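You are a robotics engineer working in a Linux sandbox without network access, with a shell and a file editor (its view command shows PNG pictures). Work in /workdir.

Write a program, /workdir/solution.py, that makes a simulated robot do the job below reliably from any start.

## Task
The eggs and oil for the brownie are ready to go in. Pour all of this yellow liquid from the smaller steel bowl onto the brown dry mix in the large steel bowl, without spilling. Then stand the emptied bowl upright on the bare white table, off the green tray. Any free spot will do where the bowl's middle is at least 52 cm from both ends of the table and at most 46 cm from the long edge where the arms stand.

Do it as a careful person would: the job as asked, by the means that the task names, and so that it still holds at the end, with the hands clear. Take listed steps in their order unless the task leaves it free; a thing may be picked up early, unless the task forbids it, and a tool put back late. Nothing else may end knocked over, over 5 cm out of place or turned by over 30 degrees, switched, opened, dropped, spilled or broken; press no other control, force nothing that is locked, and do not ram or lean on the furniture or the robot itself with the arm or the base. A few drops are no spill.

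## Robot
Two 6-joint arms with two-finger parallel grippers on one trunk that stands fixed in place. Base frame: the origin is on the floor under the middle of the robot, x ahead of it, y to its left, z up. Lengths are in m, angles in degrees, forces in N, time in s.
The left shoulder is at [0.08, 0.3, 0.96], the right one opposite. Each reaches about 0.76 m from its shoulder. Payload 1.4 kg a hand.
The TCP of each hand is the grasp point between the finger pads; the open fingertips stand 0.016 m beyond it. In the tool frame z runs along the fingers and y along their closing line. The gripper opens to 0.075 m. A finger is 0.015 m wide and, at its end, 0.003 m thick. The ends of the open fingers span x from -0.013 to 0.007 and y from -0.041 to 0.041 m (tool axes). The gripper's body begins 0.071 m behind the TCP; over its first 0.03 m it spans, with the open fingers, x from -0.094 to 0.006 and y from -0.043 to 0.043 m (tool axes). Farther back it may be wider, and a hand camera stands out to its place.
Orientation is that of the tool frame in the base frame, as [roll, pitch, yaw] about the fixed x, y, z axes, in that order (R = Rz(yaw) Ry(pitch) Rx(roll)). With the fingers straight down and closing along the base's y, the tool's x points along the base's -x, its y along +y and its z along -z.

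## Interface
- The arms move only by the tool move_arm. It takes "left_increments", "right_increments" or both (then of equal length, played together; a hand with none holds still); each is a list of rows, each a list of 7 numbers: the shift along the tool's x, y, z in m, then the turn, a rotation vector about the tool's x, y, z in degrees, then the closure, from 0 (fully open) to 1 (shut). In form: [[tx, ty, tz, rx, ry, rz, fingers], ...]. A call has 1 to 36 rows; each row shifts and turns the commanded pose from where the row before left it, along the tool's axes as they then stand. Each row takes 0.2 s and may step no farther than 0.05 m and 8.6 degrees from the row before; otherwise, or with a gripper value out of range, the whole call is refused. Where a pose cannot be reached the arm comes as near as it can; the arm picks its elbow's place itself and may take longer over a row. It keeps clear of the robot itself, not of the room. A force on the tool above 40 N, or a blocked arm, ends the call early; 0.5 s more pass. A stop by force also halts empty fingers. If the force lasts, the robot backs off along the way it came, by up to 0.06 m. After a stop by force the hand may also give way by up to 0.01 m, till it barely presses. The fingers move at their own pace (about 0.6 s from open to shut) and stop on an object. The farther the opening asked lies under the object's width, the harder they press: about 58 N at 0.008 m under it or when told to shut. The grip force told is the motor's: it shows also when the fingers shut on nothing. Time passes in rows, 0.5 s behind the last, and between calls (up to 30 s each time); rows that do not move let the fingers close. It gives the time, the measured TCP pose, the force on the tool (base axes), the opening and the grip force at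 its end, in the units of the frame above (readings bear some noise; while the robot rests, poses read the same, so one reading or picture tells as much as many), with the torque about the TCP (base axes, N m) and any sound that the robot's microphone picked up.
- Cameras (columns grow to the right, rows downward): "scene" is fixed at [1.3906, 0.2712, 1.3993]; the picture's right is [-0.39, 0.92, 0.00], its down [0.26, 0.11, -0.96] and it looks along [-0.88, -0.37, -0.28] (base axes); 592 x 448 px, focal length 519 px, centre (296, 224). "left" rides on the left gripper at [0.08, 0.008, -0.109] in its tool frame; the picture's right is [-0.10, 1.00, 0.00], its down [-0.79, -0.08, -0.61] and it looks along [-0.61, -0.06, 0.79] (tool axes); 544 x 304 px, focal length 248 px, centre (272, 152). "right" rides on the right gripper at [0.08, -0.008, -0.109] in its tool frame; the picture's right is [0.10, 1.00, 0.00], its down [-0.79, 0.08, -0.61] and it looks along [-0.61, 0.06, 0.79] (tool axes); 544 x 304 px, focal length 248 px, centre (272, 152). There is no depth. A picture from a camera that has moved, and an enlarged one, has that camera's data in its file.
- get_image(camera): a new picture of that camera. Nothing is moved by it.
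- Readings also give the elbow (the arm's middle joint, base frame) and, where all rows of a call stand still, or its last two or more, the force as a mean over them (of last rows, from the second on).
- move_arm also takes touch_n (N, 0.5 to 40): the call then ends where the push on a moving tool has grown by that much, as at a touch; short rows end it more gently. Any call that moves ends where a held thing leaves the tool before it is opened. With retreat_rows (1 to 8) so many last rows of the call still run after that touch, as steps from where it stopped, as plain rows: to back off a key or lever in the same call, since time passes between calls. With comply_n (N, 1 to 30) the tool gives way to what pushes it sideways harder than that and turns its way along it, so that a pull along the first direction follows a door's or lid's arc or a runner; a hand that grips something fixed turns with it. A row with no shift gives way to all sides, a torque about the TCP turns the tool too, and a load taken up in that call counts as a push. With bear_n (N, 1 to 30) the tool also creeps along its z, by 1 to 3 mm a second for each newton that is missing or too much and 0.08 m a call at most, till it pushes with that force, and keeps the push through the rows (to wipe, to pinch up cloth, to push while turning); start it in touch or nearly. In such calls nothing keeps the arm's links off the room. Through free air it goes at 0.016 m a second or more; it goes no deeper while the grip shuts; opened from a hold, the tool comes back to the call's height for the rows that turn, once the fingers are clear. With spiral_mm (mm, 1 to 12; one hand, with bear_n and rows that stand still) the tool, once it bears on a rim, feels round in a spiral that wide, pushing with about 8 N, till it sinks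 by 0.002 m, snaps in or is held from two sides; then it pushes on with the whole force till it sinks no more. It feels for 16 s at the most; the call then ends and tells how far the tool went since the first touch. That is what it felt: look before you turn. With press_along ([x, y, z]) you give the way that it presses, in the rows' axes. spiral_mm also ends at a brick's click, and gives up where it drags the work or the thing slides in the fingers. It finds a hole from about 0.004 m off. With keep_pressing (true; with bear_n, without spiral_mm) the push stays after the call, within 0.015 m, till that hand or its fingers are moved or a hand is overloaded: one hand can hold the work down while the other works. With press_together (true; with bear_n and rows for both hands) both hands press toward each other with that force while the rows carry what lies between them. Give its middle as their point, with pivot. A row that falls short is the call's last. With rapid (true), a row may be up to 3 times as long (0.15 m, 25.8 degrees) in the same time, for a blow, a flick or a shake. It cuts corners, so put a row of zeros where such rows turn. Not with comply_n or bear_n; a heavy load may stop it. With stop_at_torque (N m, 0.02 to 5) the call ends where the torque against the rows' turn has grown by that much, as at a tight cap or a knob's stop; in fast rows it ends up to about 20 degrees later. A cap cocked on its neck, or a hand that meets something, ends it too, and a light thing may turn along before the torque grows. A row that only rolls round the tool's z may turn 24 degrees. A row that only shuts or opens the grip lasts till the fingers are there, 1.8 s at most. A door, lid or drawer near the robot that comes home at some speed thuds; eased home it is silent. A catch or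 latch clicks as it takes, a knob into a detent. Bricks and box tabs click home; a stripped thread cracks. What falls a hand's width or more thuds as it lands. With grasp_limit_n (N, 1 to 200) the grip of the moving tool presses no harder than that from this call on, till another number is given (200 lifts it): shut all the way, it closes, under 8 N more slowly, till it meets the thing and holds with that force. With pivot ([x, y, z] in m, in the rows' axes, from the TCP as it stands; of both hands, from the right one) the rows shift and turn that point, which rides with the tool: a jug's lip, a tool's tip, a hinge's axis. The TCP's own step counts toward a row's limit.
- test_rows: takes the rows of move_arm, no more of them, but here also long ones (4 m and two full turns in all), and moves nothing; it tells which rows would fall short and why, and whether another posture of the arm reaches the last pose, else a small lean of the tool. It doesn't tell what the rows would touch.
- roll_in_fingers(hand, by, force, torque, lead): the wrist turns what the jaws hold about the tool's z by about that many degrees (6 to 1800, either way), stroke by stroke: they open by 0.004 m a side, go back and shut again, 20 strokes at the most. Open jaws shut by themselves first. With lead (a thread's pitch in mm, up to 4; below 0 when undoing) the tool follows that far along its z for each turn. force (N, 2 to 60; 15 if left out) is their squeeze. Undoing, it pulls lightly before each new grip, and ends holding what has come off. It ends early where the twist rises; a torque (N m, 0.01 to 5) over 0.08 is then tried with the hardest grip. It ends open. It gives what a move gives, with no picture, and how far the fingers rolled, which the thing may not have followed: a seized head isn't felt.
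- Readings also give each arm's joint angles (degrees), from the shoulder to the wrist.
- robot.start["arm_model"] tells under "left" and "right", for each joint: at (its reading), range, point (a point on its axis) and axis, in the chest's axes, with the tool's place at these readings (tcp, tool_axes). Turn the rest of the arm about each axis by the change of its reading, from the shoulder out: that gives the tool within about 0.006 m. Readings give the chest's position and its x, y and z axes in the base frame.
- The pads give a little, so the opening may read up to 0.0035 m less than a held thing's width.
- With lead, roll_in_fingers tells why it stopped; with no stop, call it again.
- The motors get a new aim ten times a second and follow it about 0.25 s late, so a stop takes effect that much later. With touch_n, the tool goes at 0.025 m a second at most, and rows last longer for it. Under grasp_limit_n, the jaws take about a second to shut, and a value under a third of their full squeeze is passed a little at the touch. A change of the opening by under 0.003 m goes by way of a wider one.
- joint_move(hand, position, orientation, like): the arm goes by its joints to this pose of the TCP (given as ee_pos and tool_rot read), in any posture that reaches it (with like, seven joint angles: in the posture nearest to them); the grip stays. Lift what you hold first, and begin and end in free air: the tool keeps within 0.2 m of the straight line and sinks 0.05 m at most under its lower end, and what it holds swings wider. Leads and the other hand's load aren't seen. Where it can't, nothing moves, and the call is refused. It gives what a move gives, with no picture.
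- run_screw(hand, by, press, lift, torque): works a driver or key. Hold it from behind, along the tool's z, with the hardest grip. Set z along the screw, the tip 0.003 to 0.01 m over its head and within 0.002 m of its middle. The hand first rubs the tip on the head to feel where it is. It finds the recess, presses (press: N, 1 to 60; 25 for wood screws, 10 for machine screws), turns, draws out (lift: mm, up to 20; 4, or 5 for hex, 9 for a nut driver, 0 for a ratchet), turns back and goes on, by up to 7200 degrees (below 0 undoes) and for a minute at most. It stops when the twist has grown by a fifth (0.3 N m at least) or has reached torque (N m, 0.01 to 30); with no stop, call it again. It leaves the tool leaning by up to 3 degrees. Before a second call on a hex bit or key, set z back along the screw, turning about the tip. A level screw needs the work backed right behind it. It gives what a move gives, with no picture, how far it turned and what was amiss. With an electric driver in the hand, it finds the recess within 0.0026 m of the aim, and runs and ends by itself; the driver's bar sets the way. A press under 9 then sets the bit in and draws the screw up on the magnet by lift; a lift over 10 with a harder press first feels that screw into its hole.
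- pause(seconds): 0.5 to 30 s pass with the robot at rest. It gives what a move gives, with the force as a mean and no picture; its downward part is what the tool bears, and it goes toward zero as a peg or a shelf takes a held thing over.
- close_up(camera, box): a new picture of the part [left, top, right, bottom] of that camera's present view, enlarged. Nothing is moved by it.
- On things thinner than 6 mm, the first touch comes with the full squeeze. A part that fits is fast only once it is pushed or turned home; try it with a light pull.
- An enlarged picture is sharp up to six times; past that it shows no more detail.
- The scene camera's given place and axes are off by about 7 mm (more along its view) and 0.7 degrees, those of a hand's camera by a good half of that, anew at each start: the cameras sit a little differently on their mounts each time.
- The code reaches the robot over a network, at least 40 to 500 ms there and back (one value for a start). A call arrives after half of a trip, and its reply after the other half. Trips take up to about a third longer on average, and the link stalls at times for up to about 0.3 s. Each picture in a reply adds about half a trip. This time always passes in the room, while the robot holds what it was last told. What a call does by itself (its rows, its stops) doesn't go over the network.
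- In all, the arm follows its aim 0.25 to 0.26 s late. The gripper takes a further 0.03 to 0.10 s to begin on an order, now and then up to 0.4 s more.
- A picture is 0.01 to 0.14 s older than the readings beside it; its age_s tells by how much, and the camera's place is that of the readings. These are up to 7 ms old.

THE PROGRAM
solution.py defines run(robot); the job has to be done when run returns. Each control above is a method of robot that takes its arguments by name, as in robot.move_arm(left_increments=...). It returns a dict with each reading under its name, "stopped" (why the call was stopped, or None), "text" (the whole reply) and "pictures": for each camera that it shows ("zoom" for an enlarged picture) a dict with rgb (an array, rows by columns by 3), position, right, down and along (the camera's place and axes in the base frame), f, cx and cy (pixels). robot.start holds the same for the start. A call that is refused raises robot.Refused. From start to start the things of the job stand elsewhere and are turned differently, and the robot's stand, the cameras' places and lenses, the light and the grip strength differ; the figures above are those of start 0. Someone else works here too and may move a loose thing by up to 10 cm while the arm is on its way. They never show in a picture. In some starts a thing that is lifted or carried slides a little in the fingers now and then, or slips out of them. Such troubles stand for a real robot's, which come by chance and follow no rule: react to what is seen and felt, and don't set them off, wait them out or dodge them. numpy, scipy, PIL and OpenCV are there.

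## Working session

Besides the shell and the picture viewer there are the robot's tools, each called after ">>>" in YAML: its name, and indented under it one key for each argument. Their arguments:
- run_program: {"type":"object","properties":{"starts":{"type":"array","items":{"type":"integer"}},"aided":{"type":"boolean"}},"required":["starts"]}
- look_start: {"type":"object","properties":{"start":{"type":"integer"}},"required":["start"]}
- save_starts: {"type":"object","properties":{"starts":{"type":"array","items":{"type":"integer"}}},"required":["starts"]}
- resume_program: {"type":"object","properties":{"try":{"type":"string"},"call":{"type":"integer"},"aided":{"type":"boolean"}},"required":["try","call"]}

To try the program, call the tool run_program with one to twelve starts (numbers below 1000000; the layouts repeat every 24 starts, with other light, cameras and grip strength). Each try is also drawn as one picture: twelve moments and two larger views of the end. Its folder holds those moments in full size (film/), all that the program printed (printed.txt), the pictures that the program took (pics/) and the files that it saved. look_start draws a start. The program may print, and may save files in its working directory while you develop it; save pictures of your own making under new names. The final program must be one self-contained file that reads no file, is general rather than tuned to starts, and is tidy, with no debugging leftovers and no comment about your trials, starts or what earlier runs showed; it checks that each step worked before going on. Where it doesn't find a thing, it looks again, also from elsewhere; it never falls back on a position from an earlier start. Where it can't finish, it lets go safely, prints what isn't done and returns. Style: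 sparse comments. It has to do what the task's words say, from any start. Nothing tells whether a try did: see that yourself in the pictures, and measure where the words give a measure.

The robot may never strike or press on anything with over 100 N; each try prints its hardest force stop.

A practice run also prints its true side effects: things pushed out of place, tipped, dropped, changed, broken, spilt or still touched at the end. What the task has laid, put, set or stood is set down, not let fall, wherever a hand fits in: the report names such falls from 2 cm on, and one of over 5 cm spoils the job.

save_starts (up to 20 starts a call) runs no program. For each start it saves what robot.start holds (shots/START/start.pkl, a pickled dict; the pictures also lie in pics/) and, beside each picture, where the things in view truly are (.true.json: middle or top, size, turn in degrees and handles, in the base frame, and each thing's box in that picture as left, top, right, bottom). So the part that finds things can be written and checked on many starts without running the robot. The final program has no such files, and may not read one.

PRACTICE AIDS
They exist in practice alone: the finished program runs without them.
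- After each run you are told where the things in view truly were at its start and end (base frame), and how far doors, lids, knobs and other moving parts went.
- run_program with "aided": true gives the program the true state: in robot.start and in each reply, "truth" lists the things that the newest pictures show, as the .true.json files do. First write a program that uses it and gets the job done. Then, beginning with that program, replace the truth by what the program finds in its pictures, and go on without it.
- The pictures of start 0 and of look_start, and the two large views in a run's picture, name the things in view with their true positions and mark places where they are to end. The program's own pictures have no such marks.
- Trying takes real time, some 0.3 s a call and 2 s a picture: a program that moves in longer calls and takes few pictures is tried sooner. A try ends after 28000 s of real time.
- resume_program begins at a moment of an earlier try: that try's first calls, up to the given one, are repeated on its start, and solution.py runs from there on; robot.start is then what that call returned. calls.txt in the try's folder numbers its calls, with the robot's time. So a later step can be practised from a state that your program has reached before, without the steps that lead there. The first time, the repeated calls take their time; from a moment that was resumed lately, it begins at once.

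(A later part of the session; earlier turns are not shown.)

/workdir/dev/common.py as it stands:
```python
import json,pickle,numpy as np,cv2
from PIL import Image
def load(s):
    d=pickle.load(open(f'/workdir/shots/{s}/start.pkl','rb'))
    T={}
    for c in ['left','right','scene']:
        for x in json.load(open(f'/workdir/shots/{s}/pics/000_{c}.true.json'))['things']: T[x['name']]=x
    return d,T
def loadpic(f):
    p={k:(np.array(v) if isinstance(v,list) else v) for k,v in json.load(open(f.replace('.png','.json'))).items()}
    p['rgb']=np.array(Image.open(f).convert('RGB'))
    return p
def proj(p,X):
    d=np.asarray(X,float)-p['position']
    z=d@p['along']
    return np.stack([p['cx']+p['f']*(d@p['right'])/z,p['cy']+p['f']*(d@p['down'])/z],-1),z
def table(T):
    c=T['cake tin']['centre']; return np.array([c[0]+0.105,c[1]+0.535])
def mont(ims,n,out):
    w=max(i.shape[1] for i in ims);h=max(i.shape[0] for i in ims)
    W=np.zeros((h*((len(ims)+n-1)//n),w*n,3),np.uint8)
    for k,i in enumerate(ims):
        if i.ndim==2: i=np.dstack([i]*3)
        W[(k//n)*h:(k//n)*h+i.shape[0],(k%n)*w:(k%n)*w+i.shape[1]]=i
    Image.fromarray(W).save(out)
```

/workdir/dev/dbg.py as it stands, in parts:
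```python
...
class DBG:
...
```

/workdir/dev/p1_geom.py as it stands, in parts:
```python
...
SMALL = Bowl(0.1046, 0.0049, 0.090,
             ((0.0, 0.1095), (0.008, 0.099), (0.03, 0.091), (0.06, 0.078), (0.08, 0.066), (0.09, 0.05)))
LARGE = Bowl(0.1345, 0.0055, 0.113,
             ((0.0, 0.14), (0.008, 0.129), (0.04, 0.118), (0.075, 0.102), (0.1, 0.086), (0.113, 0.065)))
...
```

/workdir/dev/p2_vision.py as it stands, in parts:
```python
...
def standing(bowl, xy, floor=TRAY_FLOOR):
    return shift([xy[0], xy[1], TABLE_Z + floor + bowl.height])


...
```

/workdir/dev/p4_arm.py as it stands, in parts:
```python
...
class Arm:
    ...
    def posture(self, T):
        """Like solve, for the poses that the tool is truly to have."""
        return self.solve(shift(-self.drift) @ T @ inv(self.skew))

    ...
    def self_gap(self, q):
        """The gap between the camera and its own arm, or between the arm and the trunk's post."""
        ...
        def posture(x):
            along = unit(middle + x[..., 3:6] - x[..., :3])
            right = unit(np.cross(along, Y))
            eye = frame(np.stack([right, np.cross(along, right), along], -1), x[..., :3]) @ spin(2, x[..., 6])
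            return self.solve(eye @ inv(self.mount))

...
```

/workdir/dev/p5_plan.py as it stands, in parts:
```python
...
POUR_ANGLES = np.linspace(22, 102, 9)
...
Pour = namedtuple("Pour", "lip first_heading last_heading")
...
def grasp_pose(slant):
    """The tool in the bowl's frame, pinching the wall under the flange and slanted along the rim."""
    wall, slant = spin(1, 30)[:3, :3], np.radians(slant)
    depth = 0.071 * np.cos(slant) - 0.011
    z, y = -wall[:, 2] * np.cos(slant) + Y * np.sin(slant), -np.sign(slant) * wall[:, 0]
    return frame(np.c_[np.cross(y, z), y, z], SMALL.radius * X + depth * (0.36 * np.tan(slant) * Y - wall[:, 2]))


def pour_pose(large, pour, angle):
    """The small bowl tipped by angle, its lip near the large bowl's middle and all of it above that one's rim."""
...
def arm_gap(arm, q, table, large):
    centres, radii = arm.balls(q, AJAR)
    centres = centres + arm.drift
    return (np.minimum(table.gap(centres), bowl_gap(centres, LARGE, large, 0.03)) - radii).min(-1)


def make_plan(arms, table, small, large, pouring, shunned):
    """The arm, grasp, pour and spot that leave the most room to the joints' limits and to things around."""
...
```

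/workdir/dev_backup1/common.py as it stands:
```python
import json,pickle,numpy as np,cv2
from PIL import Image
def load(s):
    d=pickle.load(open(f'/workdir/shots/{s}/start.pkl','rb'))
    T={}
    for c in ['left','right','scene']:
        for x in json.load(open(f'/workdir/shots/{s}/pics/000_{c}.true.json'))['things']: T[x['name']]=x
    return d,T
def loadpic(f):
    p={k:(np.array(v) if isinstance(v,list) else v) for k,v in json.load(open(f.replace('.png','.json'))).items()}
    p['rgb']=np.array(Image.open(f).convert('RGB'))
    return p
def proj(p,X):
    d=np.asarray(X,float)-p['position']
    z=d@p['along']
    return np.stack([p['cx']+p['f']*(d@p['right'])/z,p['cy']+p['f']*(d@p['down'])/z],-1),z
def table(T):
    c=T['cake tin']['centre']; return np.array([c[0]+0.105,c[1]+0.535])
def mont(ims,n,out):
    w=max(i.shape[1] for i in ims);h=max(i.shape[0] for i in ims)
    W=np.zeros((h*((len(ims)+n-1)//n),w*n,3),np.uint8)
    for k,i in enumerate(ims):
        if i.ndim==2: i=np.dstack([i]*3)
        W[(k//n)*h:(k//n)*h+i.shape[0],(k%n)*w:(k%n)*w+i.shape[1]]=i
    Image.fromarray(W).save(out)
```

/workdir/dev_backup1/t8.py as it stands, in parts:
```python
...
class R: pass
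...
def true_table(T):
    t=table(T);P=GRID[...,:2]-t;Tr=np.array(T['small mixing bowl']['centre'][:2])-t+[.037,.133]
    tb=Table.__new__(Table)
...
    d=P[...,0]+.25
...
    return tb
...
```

```bash
cd /workdir/dev; cat p2_vision.py p3_table.py; cat lib.py; cat f.sh g.sh t8.py; tail -5 ../solution.py; nproc; ls ../runs | tail -30
```

```text
# ---------------------------------------------------------------- rims in pictures

class View:
    """A picture with the camera's pose as read (nominal) and as corrected (pose)."""

    def __init__(self, picture, pose=None):
        self.rgb = np.asarray(picture["rgb"], np.float32)
        self.f, self.centre = picture["f"], np.array([picture["cx"], picture["cy"]]) - 0.5
        axes = np.stack([picture[k] for k in ("right", "down", "along")], 1)
        self.nominal = frame(Rotation.from_matrix(axes).as_matrix(), picture["position"])
        self.pose = self.nominal if pose is None else pose
        # Bare steel is bright in blue, where the tray, the mix and the liquid are dark.
        self.blue = np.log(cv2.GaussianBlur(self.rgb[..., 2], (0, 0), max(0.6, self.f / 1500)) + 30)

    def pixels(self, local):
        return local[..., :2] * (self.f / np.maximum(local[..., 2:], 1e-3)) + self.centre

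    def project(self, points):
        return self.pixels(carry(inv(self.pose), points))

    def score(self, bowl, T):
        return rim_score(self, inv(self.pose) @ T, bowl)


def sample(image, uv):
    """Values at the pixels uv, NaN outside of the image."""
    flat = np.clip(uv, -10, 1e4).astype(np.float32).reshape(-1, 2)
    padded = np.resize(flat, (len(flat) // 1024 + 1, 1024, 2))
    out = cv2.remap(image, padded, None, cv2.INTER_LINEAR, borderValue=(np.nan,) * 4)
    return out.reshape((-1,) + image.shape[2:])[:len(flat)].reshape(uv.shape[:-1] + image.shape[2:])


def unmasked(local, view):
    """How far points in a hand camera's frame lie inside its picture and beside the shut fingers."""
    u, v = (local[..., k] / np.maximum(local[..., 2], 1e-3) for k in (0, 1))
    limit = view.centre / view.f
    past = np.minimum(0.85 * (abs(u) - 0.6 * (v + 0.21)), 0.36 - v)
    return np.minimum.reduce([limit[0] - abs(u), limit[1] - abs(v), np.maximum(past, abs(u) - 0.62)])


def band(local, bowl, n):
    """The flange of a bowl posed in the camera's frame: its middle line, outward direction and half width."""
    radial = circle(n) @ np.swapaxes(local[..., :3, :3], -1, -2)
    axis, middle = local[..., None, :3, 2], local[..., None, :3, 3]
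    points = middle + bowl.radius * radial
    r, z = np.sum(points * radial, -1, keepdims=True), np.sum(points * axis, -1, keepdims=True)
    length = np.hypot(r, z)
    out_r, out_z = abs(z) / length, -np.sign(z) * r / length
    return points, out_r * radial + out_z * axis, np.hypot(bowl.flange * out_r, FLANGE_HALF_HEIGHT * out_z)


def rim_score(view, local, bowl, n=40):
    """From 0 to 1: how much of the flange shows as a bright ring round a darker inside."""
    points, out, half = band(local, bowl, n)
    reach = out * (half + 0.003 + points[..., 2:] / view.f)
    inner, on, outer = (sample(view.blue, view.pixels(points + k * reach)) for k in (-1, 0, 1))
    score = 0.6 * np.clip((on - inner) / 0.35, -0.5, 1) + 0.4 * np.clip((on - outer) / 0.25, -0.1, 1)
    return np.nan_to_num(score).mean(-1)


def search(score, seeds, spread):
    """Climbs from the best of the seeds to the top of score."""
    rng = np.random.default_rng(0)
    values = np.concatenate([score(part) for part in np.array_split(seeds, 1 + len(seeds) // 2000)])
    for k in range(9):
        best = np.argsort(-values)[:max(12, 100 >> k // 2)]
        seeds, values = seeds[best], values[best]
        a, b, c = seeds[rng.integers(len(seeds), size=(3, 700))]
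        new = a + (b - c) * rng.uniform(0, 1, (700, 1)) ** 2 + rng.normal(size=a.shape) * spread * 0.7 ** k
        seeds, values = np.r_[seeds, new], np.r_[values, score(new)]
    return seeds[values.argmax()], values.max()


def rim_rays(view, local, bowl, reach):
    """Sight lines through the middle of the flange, sought within reach of where it is expected."""
    n, pitch = 96, 0.0004
    points, out, half = band(local, bowl, n)
    offsets = np.arange(-reach, reach + pitch / 2, pitch)
    blur = np.maximum(0.001, 0.8 * points[:, 2:] / view.f)

    def at(extra):
        return sample(view.blue, view.pixels(points[:, None] + out[:, None] * (offsets + extra)[..., None]))

    rise, fall = at(blur - half) - at(-blur - half), at(half - blur) - at(half + blur)
    response = np.nan_to_num(np.sqrt(np.maximum(rise, 0) + 0.02) * np.sqrt(np.maximum(fall, -0.3 * fall) + 0.02))
    best = response.argmax(1)
    strength = response[np.arange(n), best]
    index = np.flatnonzero((strength > 0.06) & (best > 0) & (best < len(offsets) - 1))
    rays = unit(points + out * offsets[best, None])
    return index, rays[index], np.minimum(1, strength[index] / 0.2), n


def rim_misfit(local, bowl, found):
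    index, rays, _, n = found
    points, out, _ = band(local, bowl, n)
    return np.sum(rays * out[index], -1) * norm(points[index])


def standing(bowl, xy, floor=TRAY_FLOOR):
    return shift([xy[0], xy[1], TABLE_Z + floor + bowl.height])


def ring(bowl, T, n=10):
    return carry(T, bowl.profile[0][1] * circle(n))


def seek(views, bowl, T, span):
    """The pose within span of T where the bowl's rim matches the views best, and its score."""
    def score(x):
        poses, out = nudge(T, x), abs(x) / span
        return (np.mean([rim_score(view, inv(view.pose) @ poses, bowl) for view in views], 0)
                - 0.01 * np.sum(out ** 2, -1) - np.maximum(0, out.max(-1) - 1))

    seeds = np.random.default_rng(0).uniform(-span, span, (int(8000 + 3e5 * span[0] * span[1]), 6))
    x, value = search(score, np.vstack([seeds, 0 * span]), np.minimum(span / 4, [0.003] * 3 + [1] * 3))
    return nudge(T, x), value


def aim(view, bowls, doubt=HAND_DOUBT):
    """Turns a camera's pose till the rims of the given (bowl, pose) pairs match. Gives the score."""
    def score(x):
        to_camera = inv(nudge(view.nominal, x))
        prior = np.sum((x / doubt) ** 2, -1)
        return np.mean([rim_score(view, to_camera @ T, bowl) for bowl, T in bowls], 0) - 0.004 * prior

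    x, value = search(score, np.random.default_rng(0).normal(size=(16000, 6)) * doubt * 1.2, 0.25 * doubt)
    view.pose = nudge(view.nominal, x)
    return value


def adjust(views, bowls):
    """Fits cameras, as (view, prior pose, doubt), and bowls, as (bowl, pose, doubt), to the rims seen.

    Corrects the views and gives the bowls' poses.
    """
    priors = np.array([item[1] for item in views + bowls])
    doubts = np.array([item[2] for item in views + bowls])
    x = np.zeros(doubts.shape)
    for k, (view, prior, doubt) in enumerate(views):
        d = between(prior, view.pose)
        x[k] = np.r_[prior[:3, :3] @ d[:3], prior[:3, :3] @ d[3:]] / doubt
    poses = nudge(priors, x * doubts)
    for reach in (0.006, 0.004, 0.0025):
        seen = []
        for i, (view, _, _) in enumerate(views):
            for j, (bowl, _, _) in enumerate(bowls, len(views)):
                local = inv(poses[i]) @ poses[j]
                if reach > 0.005 or rim_score(view, local, bowl) > 0.25:
                    seen.append((i, j, bowl, rim_rays(view, local, bowl, reach)))

        def misfit(flat):
            T = nudge(priors, flat.reshape(-1, 6) * doubts)
            parts = [found[2] * np.arctan(rim_misfit(inv(T[i]) @ T[j], bowl, found) / 0.001)
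                     for i, j, bowl, found in seen]
            return np.concatenate(parts + [flat])

        x = least_squares(misfit, x.ravel(), max_nfev=25).x.reshape(-1, 6)
        poses = nudge(priors, x * doubts)
    for (view, _, _), T in zip(views, poses):
        view.pose = T
    return list(poses[len(views):])


def locate(views, bowl, T, span):
    """Like seek, with a fine fit. The views stay as they are."""
    T, _ = seek(views, bowl, T, span)
    views = [copy(view) for view in views]
    T, = adjust([(view, view.pose, KNOWN_DOUBT) for view in views], [(bowl, T, span / 3)])
    return T, np.mean([view.score(bowl, T) for view in views])


# ---------------------------------------------------------------- the table

CELL, PACE = 0.004, 0.015
GRID = np.stack(np.meshgrid(np.arange(0.15, 1.25, CELL), np.arange(-1.3, 1.3, CELL), [TABLE_Z],
                            indexing="ij"), -1)[:, :, 0]


def on_grid(values, points):
    index = np.clip((points[..., :2] - GRID[0, 0, :2]) / CELL, 0, np.array(values.shape) - 2)
    return sample(np.asarray(values, np.float32), index[..., ::-1])


def distance_to(mask):
    return CELL * cv2.distanceTransform((~mask).astype(np.uint8), cv2.DIST_L2, cv2.DIST_MASK_PRECISE)


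def patches(mask, area):
    """The connected parts of the mask that are larger than area."""
    labels, _ = ndimage.label(mask)
    return mask & (np.bincount(labels.ravel())[labels] * CELL ** 2 > area)


def is_green(rgb):
    r, g, b = np.moveaxis(rgb, -1, 0)
    return (g > 1.05 * r) & (g > 1.8 * b) & (g > 35)


def is_yellow(rgb):
    r, g, b = np.moveaxis(rgb, -1, 0)
    return (g > 0.62 * r) & (g < 1.08 * r) & (g > 1.9 * b) & (g > 50)


def hidden_by(eye, points, bowl, T):
    """Which of the points the bowl at T hides from the eye."""
    eye, points = carry(inv(T), eye[None])[0], carry(inv(T), points)
    hidden = np.zeros(points.shape[:-1], bool)
    for depth in np.linspace(0, bowl.height, 7):
        u = (-depth - eye[2]) / (points[..., 2] - eye[2] + 1e-9)
        off = norm(eye[:2] + u[..., None] * (points[..., :2] - eye[:2]))
        hidden |= (u > 0) & (u < 1.001) & (off < np.interp(depth, *zip(*bowl.profile)) + 0.003)
    return hidden


def block_gap(aside, above):
    """The distance from a block, given how far a point lies beside and above it."""
    return np.hypot(np.maximum(aside, 0), np.maximum(above, 0)) + np.minimum(np.maximum(aside, above), 0)


class Sheet:
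    """A hand's view laid flat on the table's plane, with the cells that look like bare table or like the tray."""

    def __init__(self, view, bowls):
        eye, local = view.pose[:3, 3], carry(inv(view.pose), GRID)
        soft = cv2.GaussianBlur(view.rgb, (0, 0), 1.0)
        slope = np.hypot(*np.gradient(np.log(soft + 10).mean(-1)))
        flat = sample(np.dstack([soft, slope]), view.pixels(local))
        flat[np.any([hidden_by(eye, GRID, *item) for item in bowls], 0)] = np.nan
        rgb, slope = flat[..., :3], flat[..., 3]
        close = np.isfinite(slope) & (norm(local) < 0.85)
        self.seen = close & (unmasked(local, view) > 0)
        self.green = patches(close & is_green(rgb), 0.0003)
        self.light = np.log(rgb + 10).mean(-1)
        hue = np.log(rgb + 10) - self.light[..., None]
        grey = self.seen & (abs(GRID[..., 0] - 0.7) < 0.3) & (abs(GRID[..., 1]) < 0.7) & (norm(hue) < 0.2)
        self.bare = self.white = self.coloured = np.zeros_like(close)
        if grey.sum() > 300:
            level = np.percentile(self.light[grey], 75)
            tint = np.median(hue[grey & (abs(self.light - level) < 0.1)], 0)
            self.white = (norm(hue - tint) < 0.05) & (self.light > level - 0.4)
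            self.coloured = np.maximum(0, norm(hue - tint) - 0.06)
            plain = distance_to(distance_to(~(self.white & (slope < 0.022))) > 0.016) <= 0.016
            self.bare = close & patches(~patches(~plain, 0.0006), 0.025)


def border_lengths(sheets, line, inward, offsets, beyond=0.0):
    """How much of the line, at each offset, shows as a step from the white table down to a darker floor."""
    lines = line + offsets[:, None, None] * inward
    lengths = []
    for sheet in sheets:
        outside = [on_grid(sheet.light + (9 * sheet.coloured if beyond else 0), lines - d * inward)
                   for d in np.arange(0.008, beyond + 0.01, 0.04)]
        drop = on_grid(sheet.light, lines + 0.008 * inward) - np.maximum(outside[0], np.fmax.reduce(outside))
        backed = on_grid(sheet.white, lines + 0.008 * inward) * on_grid(sheet.white, lines + 0.028 * inward)
        lengths.append(PACE * np.nansum(backed * np.tanh((np.maximum(drop, 0) / 0.11) ** 2), 1))
    return ndimage.gaussian_filter1d(lengths, 3.6 if beyond else 2)


class Table:
    """Maps of the distance from low and from taller things, and of the room to stand the small bowl."""

    def __init__(self, views, bowls):
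        sheets = [Sheet(view, bowls) for view in views]
        turns = spin(2, np.arange(-5, 5.1, 1))[:, :3, :3]
        offsets = np.arange(0.18, min(T[0, 3] for _, T in bowls) - 0.03, CELL)
        line = np.arange(-1.2, 1.2, PACE)[:, None]
        edges = np.array([border_lengths(sheets, line * R[:, 1], R[:, 0], offsets).sum(0) for R in turns])
        i, j = np.unravel_index(edges.argmax(), edges.shape)
        across, along, _ = turns[i].T
        middles = np.arange(-0.3, 0.3, CELL)
        line = (offsets[j] + np.arange(0, TABLE_WIDTH, PACE))[:, None] * across
        ends = sum(border_lengths(sheets, line, k * along, k * middles - TABLE_LENGTH / 2, 0.24).max(0)
                   for k in (-1, 1))
        DBG.say("table", offsets[j], i - 5, edges.max(), "middle", middles[ends.argmax()], ends.max(), ends[abs(middles - middles[ends.argmax()]) > 0.05].max())  # DBG
        if edges.max() < 0.3 or ends.max() < 0.12:
            raise Upset("the table's edge and ends weren't found")
        depth = GRID @ across - offsets[j]
        from_ends = TABLE_LENGTH / 2 - abs(GRID @ along - middles[ends.argmax()])
        bare, green, seen = (np.any([getattr(s, name) for s in sheets], 0) for name in ("bare", "green", "seen"))
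        covered = ~bare & (depth > 0.03) & (from_ends > 0)
        low = (green & ~bare) | (covered & ~seen)
        self.low = distance_to(low)
        self.tall = distance_to(patches(covered & (self.low > 0.03), 0.0008))
        self.room = np.minimum.reduce([self.low - 0.078, self.tall - 0.095, depth - 0.06,
                                       EDGE_DISTANCE - 0.015 - depth, from_ends - END_DISTANCE - 0.025])

    def gap(self, points):
        height = points[..., 2] - TABLE_Z
        return np.minimum.reduce([height, block_gap(on_grid(self.low, points), height - TRAY_HEIGHT),
                                  block_gap(on_grid(self.tall, points), height - THING_HEIGHT)])


from common import *
import glob,sys
exec(''.join(open('/workdir/dev/'+f).read() for f in 'p1_geom.py dbg.py p2_vision.py p3_table.py p4_arm.py p5_plan.py p6_job.py'.split()))
def mk(d):
    N=d['nominal'];return View(dict(rgb=d['rgb'],f=d['f'],cx=d['centre'][0]+.5,cy=d['centre'][1]+.5,right=N[:3,0],down=N[:3,1],along=N[:3,2],position=N[:3,3]),d['pose'])
def logs(pat):
    for f in sorted(glob.glob('/workdir/runs/%s/log.pkl'%pat)):
        s=int(f.split('start')[1].split('/')[0]);yield f.split('/')[-2],pickle.load(open(f,'rb')),load(s%24)[1]
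def drawn(v,bowls):
    im=v.rgb.astype('u1').copy()
    for b,T in bowls:
        for u in v.project(carry(T,b.radius*circle(36))):
            if abs(u).max()<2000: cv2.circle(im,(int(u[0]*8),int(u[1]*8)),7,(255,0,0),-1,cv2.LINE_AA,3)
    return im
class R: pass

def rect(P,c,hx,hy): return np.hypot(np.maximum(abs(P[...,0]-c[0])-hx,0),np.maximum(abs(P[...,1]-c[1])-hy,0))
def clearance(T,xy):
    t=table(T);P=np.array(xy[:2])-t;Tr=np.array(T['small mixing bowl']['centre'][:2])-t+[.037,.133]
    d=dict(tray=min(rect(P,Tr,.145,.222),rect(P,Tr,.05,.2485))-.078,tin=norm(P-[-.105,-.535])-.202,cereal=norm(P-[.078,-.447])-.158,nut=norm(P-[-.1,.495])-.13,near=P[0]+.21,far=.2-P[0],end=.4-abs(P[1]),large=norm(P-Tr-[.003,.112])-.243)
    return {k:int(v*1000) for k,v in sorted(d.items(),key=lambda x:x[1])[:3]}
grep -v -E "^(viewpoint|travel|scene|option)|refresh|track" /workdir/runs/$1/printed.txt | sed -n "/^inspect/,\$p" | sed -e 's/TRUE-this/T/; s/stopped in row/STOP/; s/; the commanded pose[^)]*//' | tr -s ' ' | cut -c1-150
for d in /workdir/runs/$1; do r=$(basename $d); echo "== $r" $(grep -E "anew|Not done|FAULT|Trace" $d/printed.txt | cut -c1-70 | head -3); bash /workdir/dev/f.sh $r | grep -E "hold \[" | sed -E 's/.*hold \[ *[-0-9.]+ +[-0-9.]+ +([-0-9.]+) *\].*/\1/' | paste -s -d' ';  bash /workdir/dev/f.sh $r | grep -E "ld [1-9]" | sed -E 's/.* t ([0-9]+).*ld [0-9.]+\/([0-9]+) w 0.0?([0-9]+) ([0-9]+).*/\2,\3/' | paste -s -d' '; done
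from common import *
import glob,sys
exec(''.join(open(f).read() for f in 'p1_geom.py dbg.py p2_vision.py p3_table.py p4_arm.py p5_plan.py'.split()))
class R: pass
def rect(P,c,hx,hy): return np.hypot(np.maximum(abs(P[...,0]-c[0])-hx,0),np.maximum(abs(P[...,1]-c[1])-hy,0))
def true_table(T):
    t=table(T);P=GRID[...,:2]-t;Tr=np.array(T['small mixing bowl']['centre'][:2])-t+[.037,.133]
    tb=Table.__new__(Table)
    tb.low=np.minimum(rect(P,Tr,.15,.227),rect(P,Tr,.055,.255))
    tb.tall=np.maximum(0,np.minimum.reduce([norm(P-c)-r for c,r in(((-.105,-.535),.115),((.078,-.447),.06),((-.1,.495),.055),((-.2,.47),.03),((-.18,.6),.06))]+[rect(P,(.115,.575),.11,.085)]))
    d=P[...,0]+.25
    tb.room=np.minimum.reduce([tb.low-.078,tb.tall-.1,d-.06,.46-d,.38-abs(P[...,1])])
    return tb
if __name__=='__main__':
  for s in range(24):
    r=R();r.start,T=load(s);tb=true_table(T)
    S,L=[standing(b,T[n+' mixing bowl']['centre']) for b,n in((SMALL,'small'),(LARGE,'large'))]
    arms=[Arm(r,'right'),Arm(r,'left')];O=[]
    DBG.say=lambda *a:O.append(a)
    try: p=make_plan(arms,tb,S,L,True,[])
    except Trouble as x: print(s,x);continue
    O.sort(key=lambda o:o[3].sum());print(s,S[:2,3],*O[0][1:-1],round(float(O[0][-1]),3),'| other',min(o[3].sum() for o in O if o[1]!=O[0][1]).round(2))
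        print(f"Not done: {undone}, because {trouble}.")
    DBG.save()  # DBG

DBG.dry = True
SLANTS = (42,)
2
010_start42
010_start45
010_start46
011_start49
011_start55
011_start58
011_start60
011_start64
011_start65
011_start69
011_start70
012_start60
013_start22
014_start65
015_start49
015_start60
015_start65
015_start72
015_start74
015_start75
015_start76
015_start77
015_start78
015_start80
016_start60
016_start72
016_start76
016_start77
016_start78
016_start80
```

```bash
cd /workdir/dev; bash f.sh 016_start80 | head -30; echo; bash f.sh 016_start76 | head -40; echo; bash f.sh 015_start80 | head -20; ls ../runs/016_start80 ../runs/016_start80/film
```

```text
inspect [-0.004 0.003 -0.009] [-0.1 0.7 -0.5] 0.683 0.182
 23 r 12 t 56.6 (121) e [-0. -1. -0.] lag [ 0.2 -0.1 0.1 -0.2 -0.2 0. ] ld 0.0/0 w 0.0561 0 
 26 r 14 t 61.6 (133) e [0. 0. 2.] lag [-0.2 0.1 0.2 -0.1 0.5 -0.2] ld 0.0/1 w 0.0561 0 
 27 r 3 t 62.9 (136) e [1. 0. 2.] lag [-0.3 0.1 0.1 -0. 0.5 -0.2] ld 0.0/2 w 0.0561 0 
 !! moved 30 small mixing bowl [0.484, -0.161, 0.95] [0.487, -0.163, 0.952] 88.0 3
 30 r 6 t 66.7 (173) e [-2. -1. -2.] lag [-0.1 -0.1 0.1 -0.7 0.4 0.4] ld 0.0/2 w 0.0103 60 
 31 r 9 t 69.3 (201) e [-1. 1. -4.] lag [-0.1 -0.4 -0.1 -0. -0.3 0.4] ld 4.2/45 w 0.0103 60 
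 32 r 9 t 71.9 (240) e [4. 2. 9.] lag [ 0.1 0.5 0.5 0.7 -0.7 -0.3] ld 5.7/46 w 0.0107 60 
 held T [ 9. 7. -5.] tilt 6/0 room 52.0 46.0
 35 gauge S d [ 7. 4. -16.] 6.3 sc 0.75 [0.72 0.78] T [ 2. -2. -0.] tilt 6/6
 hold [ 0.09 0.015 -0.02 ] [-0.648 0.516 -0.56 ] yellow nan nan
 36 r 8 t 75.6 (288) e [18. 4. 44.] lag [ 0.2 1.5 1.4 6.6 -0.4 -2.2] ld 5.7/11 w 0.0 43 
 !! moved 37 small mixing bowl [0.469, -0.2, 0.969] [0.466, -0.204, 0.965] 81.0 23
 37 r 8 t 76.5 (296) e [ 18. 4. -28.] lag [ 0.1 4.6 -17.5 22.6 -0.2 -2.3] ld 5.7/81 w 0.0 42 STOP 1 (right hand): the held thing left the tool): the h
FAULT STOP 1 (right hand): the held thing left the tool
 38 r 0 t 77.7 (303) e [16. 6. 52.] lag [ 0.1 1.8 1.6 7.9 -0.9 -2.7] ld 5.7/1 w 0.0 42 
 held T [ -14. -26. -138.] tilt 23/0 room 55.0 47.0
Taking the job up anew: the bowl slipped in the fingers.
Not done: the liquid isn't poured, because the bowl slipped in the fingers.
cpu 11
 

inspect [-0.012 -0.001 0.003] [-0. -1.6 -1.7] 0.669 0.236
 23 r 10 t 54.8 (120) e [ 0. -0. -0.] lag [ 0.2 -0. -0.1 0.1 -0.3 0.1] ld 0.0/0 w 0.0568 0 
 26 r 14 t 59.3 (132) e [-1. -0. 5.] lag [-0. 0.9 0.1 -0.4 0. 0. ] ld 0.0/4 w 0.0568 0 
 27 r 3 t 60.5 (138) e [-1. 0. 5.] lag [-0.1 0.8 0. -0.3 0.2 -0. ] ld 0.0/8 w 0.0568 1 
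 !! moved 30 small mixing bowl [0.49, -0.16, 0.95] [0.501, -0.159, 0.953] 86.0 4
 30 r 6 t 64.4 (179) e [-1. 1. -0.] lag [-0. -0. 0.1 -0.2 -0.4 0.7] ld 0.0/3 w 0.0104 55 
 31 r 9 t 66.9 (194) e [ 1. 3. -3.] lag [-0.2 -0.5 -0.3 0.8 -0.6 0.2] ld 4.2/42 w 0.0104 56 
 32 r 9 t 69.3 (202) e [-1. 1. -2.] lag [ 0.1 -0.1 -0.2 0.1 -0.4 0. ] ld 5.7/58 w 0.0104 56 
 held T [13. -2. -1.] tilt 3/0 room 54.0 49.0
 35 gauge S d [13. -4. -1.] 3.7 sc 0.74 [0.71 0.78] T [ 0. -1. 1.] tilt 3/4
 hold [ 0.09 0.014 -0.03 ] [-0.613 0.445 -0.653] yellow 0.683 nan
 36 r 9 t 72.7 (219) e [-1. -0. -2.] lag [ 0.1 -0.1 -0.1 -0.3 -0.1 -0.2] ld 5.7/53 w 0.0104 56 
 37 r 9 t 75.2 (226) e [-1. 0. -2.] lag [ 0.1 0.1 -0.3 -0. -0.3 -0.1] ld 5.7/50 w 0.0104 56 
 held T [ 1. -3. -1.] tilt 2/0 room 48.0 41.0
 40 gauge S d [ 0. 0. -0.] 0.6 sc 0.75 [0.74 0.75] T [ 2. -3. 1.] tilt 2/1
 hold [ 0.09 0.015 -0.03 ] [-0.616 0.45 -0.646] yellow nan nan
 41 r 11 t 79.2 (243) e [-1. -0. -1.] lag [ 0.1 0.2 -0.3 -0.1 -0.3 0.1] ld 5.7/53 w 0.0104 56 
 42 r 11 t 82.1 (256) e [ 0. -1. -3.] lag [ 0.1 0.5 -1.4 0.7 -0.1 0.3] ld 5.7/55 w 0.0104 55 
 held T [ 2. -3. -1.] tilt 22/22 room 3.0 3.0
 45 gauge S d [-1. -1. 1.] 1.1 sc 0.67 [0.56 0.77] T [4. 0. 1.] tilt 22/22
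 hold [ 0.088 0.014 -0.031] [-0.623 0.461 -0.632] yellow 0.821 nan
 46 r 10 t 85.9 (269) e [ 1. 0. -4.] lag [-0. -0.5 -0.1 0. -0.1 0.4] ld 5.7/57 w 0.0104 56 
 47 r 10 t 88.6 (272) e [-1. -0. -4.] lag [ 0.1 0. -0.6 0. -0.4 0.3] ld 5.7/55 w 0.0104 57 
 48 r 10 t 91.2 (276) e [-0. 1. -4.] lag [-0.1 -0.1 -0.4 -0.1 -0.1 0.2] ld 5.7/50 w 0.0104 56 
 49 r 10 t 93.9 (279) e [-0. 1. -4.] lag [-0.2 -0.1 -0.5 0. 0. -0.1] ld 5.7/44 w 0.0104 56 
 held T [ 3. -1. -5.] tilt 1/0 room 48.0 19.0
 52 gauge S d [-1. -2. -3.] 0.2 sc 0.75 [0.72 0.78] T [ 4. -1. 2.] tilt 1/1
 hold [ 0.086 0.014 -0.029] [-0.62 0.464 -0.632] yellow nan nan
 53 r 7 t 96.8 (286) e [-1. 1. -3.] lag [ 0. -0.2 -0.3 -0.2 -0.3 -0. ] ld 5.7/45 w 0.0104 56 
 54 r 7 t 98.9 (288) e [-0. 0. -2.] lag [ 0.1 -0.3 0. -0.2 -0.4 0. ] ld 5.7/44 w 0.0104 56 
 held T [4. 0. 1.] tilt 1/0 room 54.0 46.0
 57 gauge S d [4. 2. 1.] 0.1 sc 0.76 [0.78 0.75] T [-0. -3. 2.] tilt 1/0
 hold [ 0.091 0.015 -0.03 ] [-0.62 0.465 -0.632] yellow nan nan
 58 r 10 t 102.5 (295) e [-1. 0. -3.] lag [ 0. -0.3 0.1 -0.4 0.1 -0.1] ld 5.7/45 w 0.0104 55 
 held T [-1. -2. -2.] tilt 1/0 room 45.0 44.0
 59 r 7 t 104.6 (298) e [-1. -0. -1.] lag [ 0.1 -0.1 0.2 -0.6 0.1 0.2] ld 2.9/22 w 0.0104 56 
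 60 r 7 t 106.7 (301) e [-0. -0. 1.] lag [-0. 0.1 0.3 -0.4 0. 0.4] ld 0.0/1 w 0.0104 57 
 held T [-0. -2. 4.] tilt 0/0 room 42.0 42.0
 63 gauge S d [ 1. -2. 1.] 0.7 sc 0.79 [0.76 0.82] T [-1. -0. 2.] tilt 0/0
 hold [ 0.09 0.015 -0.03 ] [-0.628 0.457 -0.63 ] yellow nan nan

inspect [-0.005 0.009 -0.009] [ 0.2 -0.1 1.7] 0.671 0.262
 23 r 12 t 59.0 (123) e [-2. -0. -1.] lag [ 0.1 0.2 -0.1 -0.4 -0.1 -0.1] ld 0.0/2 w 0.0561 0 
 26 r 12 t 63.7 (135) e [-1. -0. -3.] lag [-0.1 -0.1 -0.1 -0.3 0.3 -0.1] ld 0.0/4 w 0.0561 0 
 27 r 3 t 65.0 (137) e [ 1. 0. -0.] lag [-0.1 -0.1 -0.1 0.4 0.2 -0.2] ld 0.0/3 w 0.0561 0 
 !! moved 30 small mixing bowl [0.484, -0.161, 0.95] [0.486, -0.163, 0.953] 87.0 4
 30 r 6 t 68.8 (161) e [-1. -0. -2.] lag [-0.1 -0.1 -0.1 -0.1 0.1 0.7] ld 0.0/5 w 0.0105 60 
 31 r 9 t 71.4 (168) e [-0. 2. -4.] lag [-0.2 -0.5 -0.2 0.3 -0.3 0.4] ld 4.1/48 w 0.0105 60 
 32 r 9 t 73.9 (212) e [17. 8. 31.] lag [ 0. 0.9 0.9 5.4 -1.9 -2.1] ld 5.7/22 w 0.0082 60 
 held T [ 15. 8. -19.] tilt 17/0 room 50.0 43.0
 35 gauge S d [ 17. 20. -35.] 13.0 sc 0.38 [0.28 0.48] T [-17. -13. -26.] tilt 17/9
 hold [ 0.089 0.009 -0.023] [-0.548 0.574 -0.609] yellow 0.861 nan
 36 r 7 t 77.7 (287) e [13. 14. 27.] lag [-0.4 0.5 1.2 4.3 -3.3 -2.1] ld 5.7/27 w 0.0027 61 
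 !! moved 37 small mixing bowl [0.454, -0.196, 0.977] [0.445, -0.214, 1.025] 103.0 52
 37 r 7 t 79.8 (368) e [ 7. 4. 16.] lag [ 0. 0.6 0.2 3. -0.9 -1.5] ld 5.7/37 w 0.0027 59 
 held T [-35. -36. -78.] tilt 52/0 room 51.0 43.0
 40 gauge S d [ 1. 20. -14.] 11.3 sc 0.31 [0.36 0.27] T [-47. -69. -87.] tilt 53/14
 hold [ 0.089 0.009 -0.023] [-0.548 0.574 -0.609] yellow nan nan
 !! moved 41 small mixing bowl [0.445, -0.214, 1.025] [0.5, -0.171, 1.044] 100.0 57
 41 r 10 t 84.4 (510) e [ 7. 3. 22.] lag [ 0.2 0.9 0.6 3.4 -0.5 -1.8] ld 5.7/34 w 0.0027 60 
 !! moved 42 small mixing bowl [0.5, -0.171, 1.044] [0.539, -0.154, 1.058] 102.0 71
../runs/016_start80:
calls.txt
film
film.png
log.pkl
pics
printed.txt
solution.py

../runs/016_start80/film:
00_0s.png
01_6s.png
02_14s.png
03_21s.png
04_27s.png
05_33s.png
06_51s.png
07_57s.png
08_62s.png
09_67s.png
10_78s.png
11_78s.png
```

```bash
cd /workdir/dev; ls ../runs/016_start76/pics | wc -l; cat ../runs/016_start76/calls.txt | sed -n 28,40p | cut -c1-120; cat > t11.py <<'E'
from t8 import *
import t8
t8.SLANTS=(24,30,36,42,48,54)
for s in range(24):
    r=R();r.start,T=load(s);tb=true_table(T)
    S,L=[standing(b,T[n+' mixing bowl']['centre']) for b,n in((SMALL,'small'),(LARGE,'large'))]
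    arms=[Arm(r,'right'),Arm(r,'left')];O=[]
    DBG.say=lambda *a:O.append(a)
    try: p=make_plan(arms,tb,S,L,True,[])
    except Trouble as x: pass
    side=min(O,key=lambda o:o[3].sum())[1]
    print(s,side[0],S[:2,3],' | '.join(' '.join('%.2f'%c for c in o[3]) for o in O if o[1]==side))
E
time python3 t11.py
```

```text
78
28 60.7 s get_image
29 61.1 s close_up
30 64.4 s move_arm
31 66.9 s move_arm
32 69.3 s move_arm
33 69.5 s get_image
34 69.7 s close_up
35 69.9 s close_up
36 72.7 s move_arm
37 75.2 s move_arm
38 75.3 s get_image
39 75.5 s close_up
40 75.7 s close_up
0 r [ 0.5   -0.161] 1.71 inf 0.63 | 1.29 0.80 0.57 | 0.75 0.37 0.53 | 0.42 0.20 0.50 | 0.23 0.10 0.49 | 0.12 0.05 0.49
1 r [ 0.532 -0.23 ] 1.71 0.77 inf | 1.39 0.42 2.11 | 0.83 0.22 1.66 | 0.44 0.13 1.45 | 0.23 0.06 1.22 | 0.12 0.04 0.99
2 r [ 0.486 -0.111] 1.71 inf 1.24 | 1.20 inf 1.19 | 0.72 1.42 1.15 | 0.41 0.47 1.12 | 0.23 0.23 1.11 | 0.12 0.09 1.11
3 r [ 0.442 -0.161] 1.75 0.33 inf | 1.35 0.13 inf | 0.79 0.09 inf | 0.45 0.06 inf | 0.24 0.03 inf | 0.13 0.04 1.09
4 r [ 0.487 -0.161] 1.72 0.83 0.66 | 1.30 0.50 0.60 | 0.75 0.24 0.56 | 0.42 0.14 0.53 | 0.23 0.07 0.52 | 0.12 0.04 0.52
5 r [ 0.532 -0.158] 1.70 inf 0.23 | 1.29 inf 0.18 | 0.74 inf 0.14 | 0.41 0.55 0.11 | 0.22 0.27 0.09 | 0.12 0.11 0.08
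6 r [ 0.532 -0.26 ] 1.71 0.50 1.59 | 1.39 0.24 1.28 | 0.90 0.13 1.08 | 0.46 0.10 0.93 | 0.24 0.04 0.82 | 0.12 0.04 0.69
7 l [ 0.518 -0.011] 1.78 0.05 inf | 1.43 0.04 inf | 0.95 0.03 2.66 | 0.60 0.02 1.72 | 0.35 0.02 1.47 | 0.20 0.01 1.23
8 r [ 0.484 -0.161] 1.72 0.77 0.74 | 1.30 0.45 0.68 | 0.75 0.22 0.64 | 0.42 0.14 0.61 | 0.23 0.07 0.60 | 0.12 0.04 0.60
9 r [ 0.597 -0.211] 1.73 inf 0.37 | 1.40 inf 0.32 | 0.83 inf 0.28 | 0.43 inf 0.25 | 0.23 0.80 0.23 | 0.12 0.34 0.22
10 r [ 0.387 -0.161] 1.83 0.08 0.72 | 1.54 0.05 0.67 | 0.92 0.05 0.62 | 0.53 0.02 0.60 | 0.29 0.02 0.50 | 0.24 0.01 0.41
11 r [ 0.582 -0.3  ] 1.71 1.11 1.47 | 1.39 0.68 1.20 | 0.93 0.36 1.00 | 0.50 0.18 0.84 | 0.24 0.09 0.73 | 0.12 0.04 0.65
12 r [ 0.508 -0.211] 1.71 0.56 1.05 | 1.40 0.29 1.00 | 0.80 0.16 0.96 | 0.44 0.11 0.93 | 0.23 0.05 0.91 | 0.12 0.04 0.91
13 r [ 0.49  -0.161] 1.72 0.89 1.24 | 1.29 0.55 1.19 | 0.75 0.27 1.15 | 0.42 0.15 1.12 | 0.23 0.08 1.10 | 0.12 0.04 1.10
14 r [ 0.598 -0.211] 1.73 inf 0.36 | 1.40 inf 0.31 | 0.83 inf 0.27 | 0.43 inf 0.24 | 0.23 0.83 0.23 | 0.12 0.36 0.21
15 r [ 0.532 -0.269] 1.71 0.45 1.26 | 1.40 0.21 1.04 | 0.93 0.11 0.89 | 0.47 0.09 0.79 | 0.24 0.04 0.73 | 0.12 0.04 0.69
16 r [ 0.532 -0.214] 1.70 1.00 inf | 1.40 0.59 inf | 0.80 0.31 2.34 | 0.43 0.17 1.92 | 0.23 0.08 1.62 | 0.12 0.04 1.19
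17 l [ 0.582 -0.031] inf 0.30 inf | inf 0.12 inf | 1.67 0.08 inf | 0.98 0.06 2.03 | 0.54 0.03 1.58 | 0.29 0.03 1.00
18 r [ 0.603 -0.161] 1.79 inf 0.33 | 1.45 inf 0.28 | 0.80 inf 0.24 | 0.44 inf 0.21 | 0.23 inf 0.20 | 0.12 inf 0.19
19 r [ 0.532 -0.218] 1.70 0.94 inf | 1.40 0.55 inf | 0.81 0.29 1.99 | 0.43 0.16 1.66 | 0.23 0.08 1.47 | 0.12 0.04 1.16
20 r [ 0.464 -0.161] 1.73 0.52 0.83 | 1.32 0.25 0.77 | 0.77 0.13 0.73 | 0.43 0.10 0.70 | 0.24 0.04 0.69 | 0.13 0.04 0.70
21 r [ 0.582 -0.207] 1.71 inf 1.75 | 1.39 inf 1.70 | 0.80 inf 1.66 | 0.43 inf 1.63 | 0.23 0.48 1.62 | 0.12 0.20 1.62
22 r [ 0.532 -0.298] 1.70 0.30 0.83 | 1.40 0.13 0.71 | 0.94 0.08 0.63 | 0.50 0.06 0.57 | 0.25 0.03 0.53 | 0.12 0.03 0.43
23 r [ 0.532 -0.23 ] 1.71 0.78 0.33 | 1.39 0.43 0.28 | 0.83 0.22 0.24 | 0.44 0.14 0.21 | 0.23 0.06 0.19 | 0.12 0.04 0.18
real	0m15.415s
user	0m14.645s
sys	0m0.935s
```

```bash
cd /workdir/dev; cat > t12.py <<'E'
from t8 import *
for s in (18,9,21,5,2):
    r=R();r.start,T=load(s);tb=true_table(T)
    S,L=[standing(b,T[n+' mixing bowl']['centre']) for b,n in((SMALL,'small'),(LARGE,'large'))]
    print(s,L[:2,3])
    turns=np.arange(-180,180,10)
    for arm in [Arm(r,'right'),Arm(r,'left')]:
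      for sl in (36,42,48,-42):
        lips,first,swing=(v.reshape(-1,1) for v in np.meshgrid(np.arange(-180,180,15),turns,turns[12:25]))
        pours=Pour(lips,first,first+swing)
        tp=pour_pose(L,pours,POUR_ANGLES[::2])
        q,room=arm.posture(tp@grasp_pose(sl))
        m=room.min(-1);ok=np.argsort(-m)[:300]
        gap=np.minimum(arm_gap(arm,q[ok],tb,L),arm.self_gap(q[ok])).min(-1)
        good=ok[gap>0]
        if len(good)==0: continue
        j=good[0]
        if m[j]>-8: print(' ',arm.side[0],sl,lips[j],first[j],swing[j],room[j].round(),q[j,0].round(),q[j,-1].round(),gap[gap>0][0].round(3))
E
python3 t12.py
```

```text
18 [0.643 0.084]
  l 36 [-120] [50] [20] [ 6. 10. 27. 29. 18.] [-29.  33.  38.  64. -41.  54.] [ -8.  33.  82. -67. -48. -69.] 0.037
  l 42 [-120] [50] [20] [12. 21. 27. 26. 15.] [-28.  28.  49.  54. -47.  53.] [ -9.  33.  86. -73. -42. -71.] 0.029
  l 48 [-120] [60] [50] [19. 28. 42. 42. 18.] [-30.  26.  58.  35. -41.  38.] [-27.  26.  97. -70.   9. -34.] 0.022
  l -42 [120] [-90] [-20] [12. 21. 26. 24. 15.] [-13.  28.  49.  55.  48. -54.] [-32.  33.  86. -73.  42.  72.] 0.029
9 [0.637 0.034]
  r 42 [-120] [100] [60] [-6.  4. 18. 29. 31.] [ 24.  49.  14.  70. -48.  54.] [ 25.  34.  81. -57.   4. -36.] 0.029
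  r 48 [-120] [110] [0] [ 2. 15. 28. 17. 14.] [ 21.  43.  29.  47. -42.  39.] [ 43.  51.  59. -74. -43. -84.] 0.022
  r -42 [120] [-50] [0] [-6.  4. 20. 20. 13.] [ 40.  50.  14.  60.  37. -42.] [ 17.  53.  53. -69.  50.  84.] 0.029
  l 36 [-120] [50] [20] [ 0.  6. 23. 34. 26.] [-35.  43.  20.  68. -37.  49.] [-15.  33.  81. -62. -43. -64.] 0.037
  l 42 [-120] [50] [10] [ 8. 16. 26. 21. 11.] [-34.  33.  42.  53. -42.  47.] [-12.  40.  76. -74. -46. -78.] 0.029
  l 48 [-120] [50] [50] [15. 25. 39. 41. 19.] [-32.  28.  53.  41. -48.  44.] [-29.  28.  95. -69.   3. -39.] 0.022
  l -42 [120] [-100] [-40] [ 8. 16. 32. 44. 26.] [-16.  33.  42.  52.  42. -47.] [-26.  26.  94. -62.  14.  47.] 0.029
21 [0.622 0.038]
  r 36 [-120] [100] [20] [-6. -6. 14. 23. 22.] [ 23.  47.  14.  76. -43.  57.] [ 42.  42.  68. -62. -48. -70.] 0.037
  r 42 [-120] [100] [30] [-6.  8. 25. 33. 24.] [ 25.  48.  14.  72. -49.  55.] [ 39.  35.  81. -64. -32. -61.] 0.029
  r 48 [-120] [110] [20] [ 7. 18. 33. 37. 17.] [ 22.  37.  40.  43. -43.  40.] [ 38.  35.  84. -71. -26. -62.] 0.022
  r -42 [120] [-40] [-40] [-5.  9. 25. 35. 27.] [ 38.  47.  15.  69.  47. -52.] [ 28.  31.  86. -61.  19.  50.] 0.029
  l 36 [-120] [50] [20] [ 6. 12. 29. 35. 24.] [-36.  34.  38.  60. -36.  49.] [-15.  29.  87. -64. -43. -64.] 0.037
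  l 42 [-120] [50] [60] [13. 20. 35. 47. 26.] [-34.  28.  50.  49. -42.  47.] [-32.  25.  95. -62.  11. -32.] 0.029
  l 48 [-135] [40] [40] [18. 18. 29. 38. 40.] [-34.  22.  57.  47. -43.  41.] [-19.  22.  90. -48. -23. -61.] 0.063
  l -42 [120] [-100] [-40] [13. 22. 39. 48. 25.] [-16.  28.  50.  49.  42. -47.] [-26.  23.  98. -63.  14.  47.] 0.029
5 [0.572 0.087]
  r 36 [-120] [120] [50] [-6. -6. 15. 31. 37.] [ 24.  49.  14.  65. -28.  41.] [ 32.  28.  87. -51.   4. -34.] 0.037
  r 42 [-120] [110] [10] [ 5. 13. 24. 18. 10.] [ 29.  36.  37.  56. -45.  49.] [ 50.  43.  70. -74. -48. -80.] 0.029
  r 48 [-120] [110] [60] [13. 23. 35. 44. 20.] [ 31.  30.  50.  44. -50.  46.] [ 30.  31.  90. -68.  12. -32.] 0.022
  r -42 [120] [-40] [-60] [ 5. 11. 25. 37. 28.] [ 47.  37.  36.  53.  40. -45.] [ 45.  31.  87. -60. -13.  30.] 0.029
  l 36 [-120] [50] [50] [29. 35. 51. 56. 30.] [-34.  13.  68.  51. -37.  50.] [-24.   8. 113. -58.  -9. -41.] 0.037
  l 42 [-135] [40] [50] [32. 29. 42. 54. 44.] [-34.   9.  71.  52. -39.  45.] [-18.   7. 106. -44. -20. -56.] 0.07
  l 48 [-135] [40] [60] [39. 40. 52. 61. 38.] [-32.   6.  78.  44. -44.  43.] [-24.   6. 110. -50.   1. -50.] 0.063
  l -42 [135] [-90] [-30] [31. 29. 40. 40. 39.] [ -9.  10.  70.  48.  33. -39.] [-34.  12. 101. -49.  40.  66.] 0.07
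2 [0.526 0.134]
  r 36 [-120] [110] [40] [-1.  5. 23. 36. 32.] [ 36.  43.  19.  77. -45.  59.] [ 49.  28.  88. -56. -29. -52.] 0.037
  r 42 [-120] [120] [60] [ 7. 13. 27. 39. 28.] [ 33.  35.  40.  51. -40.  45.] [ 35.  30.  88. -60.  13. -30.] 0.029
  r 48 [-120] [120] [50] [14. 24. 38. 42. 20.] [ 35.  29.  52.  39. -45.  42.] [ 38.  29.  94. -68.   5. -37.] 0.022
  r -42 [120] [-30] [-60] [ 7. 15. 29. 41. 28.] [ 51.  34.  41.  55.  44. -49.] [ 49.  28.  90. -60.  -8.  33.] 0.029
  l 36 [-135] [50] [30] [36. 37. 43. 39. 43.] [-39.   2.  77.  52. -23.  36.] [ -6.   0. 111. -44. -45. -63.] 0.074
  l 42 [-135] [50] [60] [44. 45. 59. 70. 46.] [-37.  -2.  84.  44. -28.  35.] [-24.  -7. 119. -42.   5. -47.] 0.07
  l 48 [-150] [40] [40] [43. 40. 46. 46. 50.] [-37.  -6.  86.  45. -28.  30.] [ -6.  -1. 105. -29. -37. -68.] 0.081
  l -42 [135] [-90] [-60] [45. 45. 58. 70. 46.] [ -1.  -2.  84.  43.  27. -34.] [-15.  -7. 119. -42.  -6.  46.] 0.07
```

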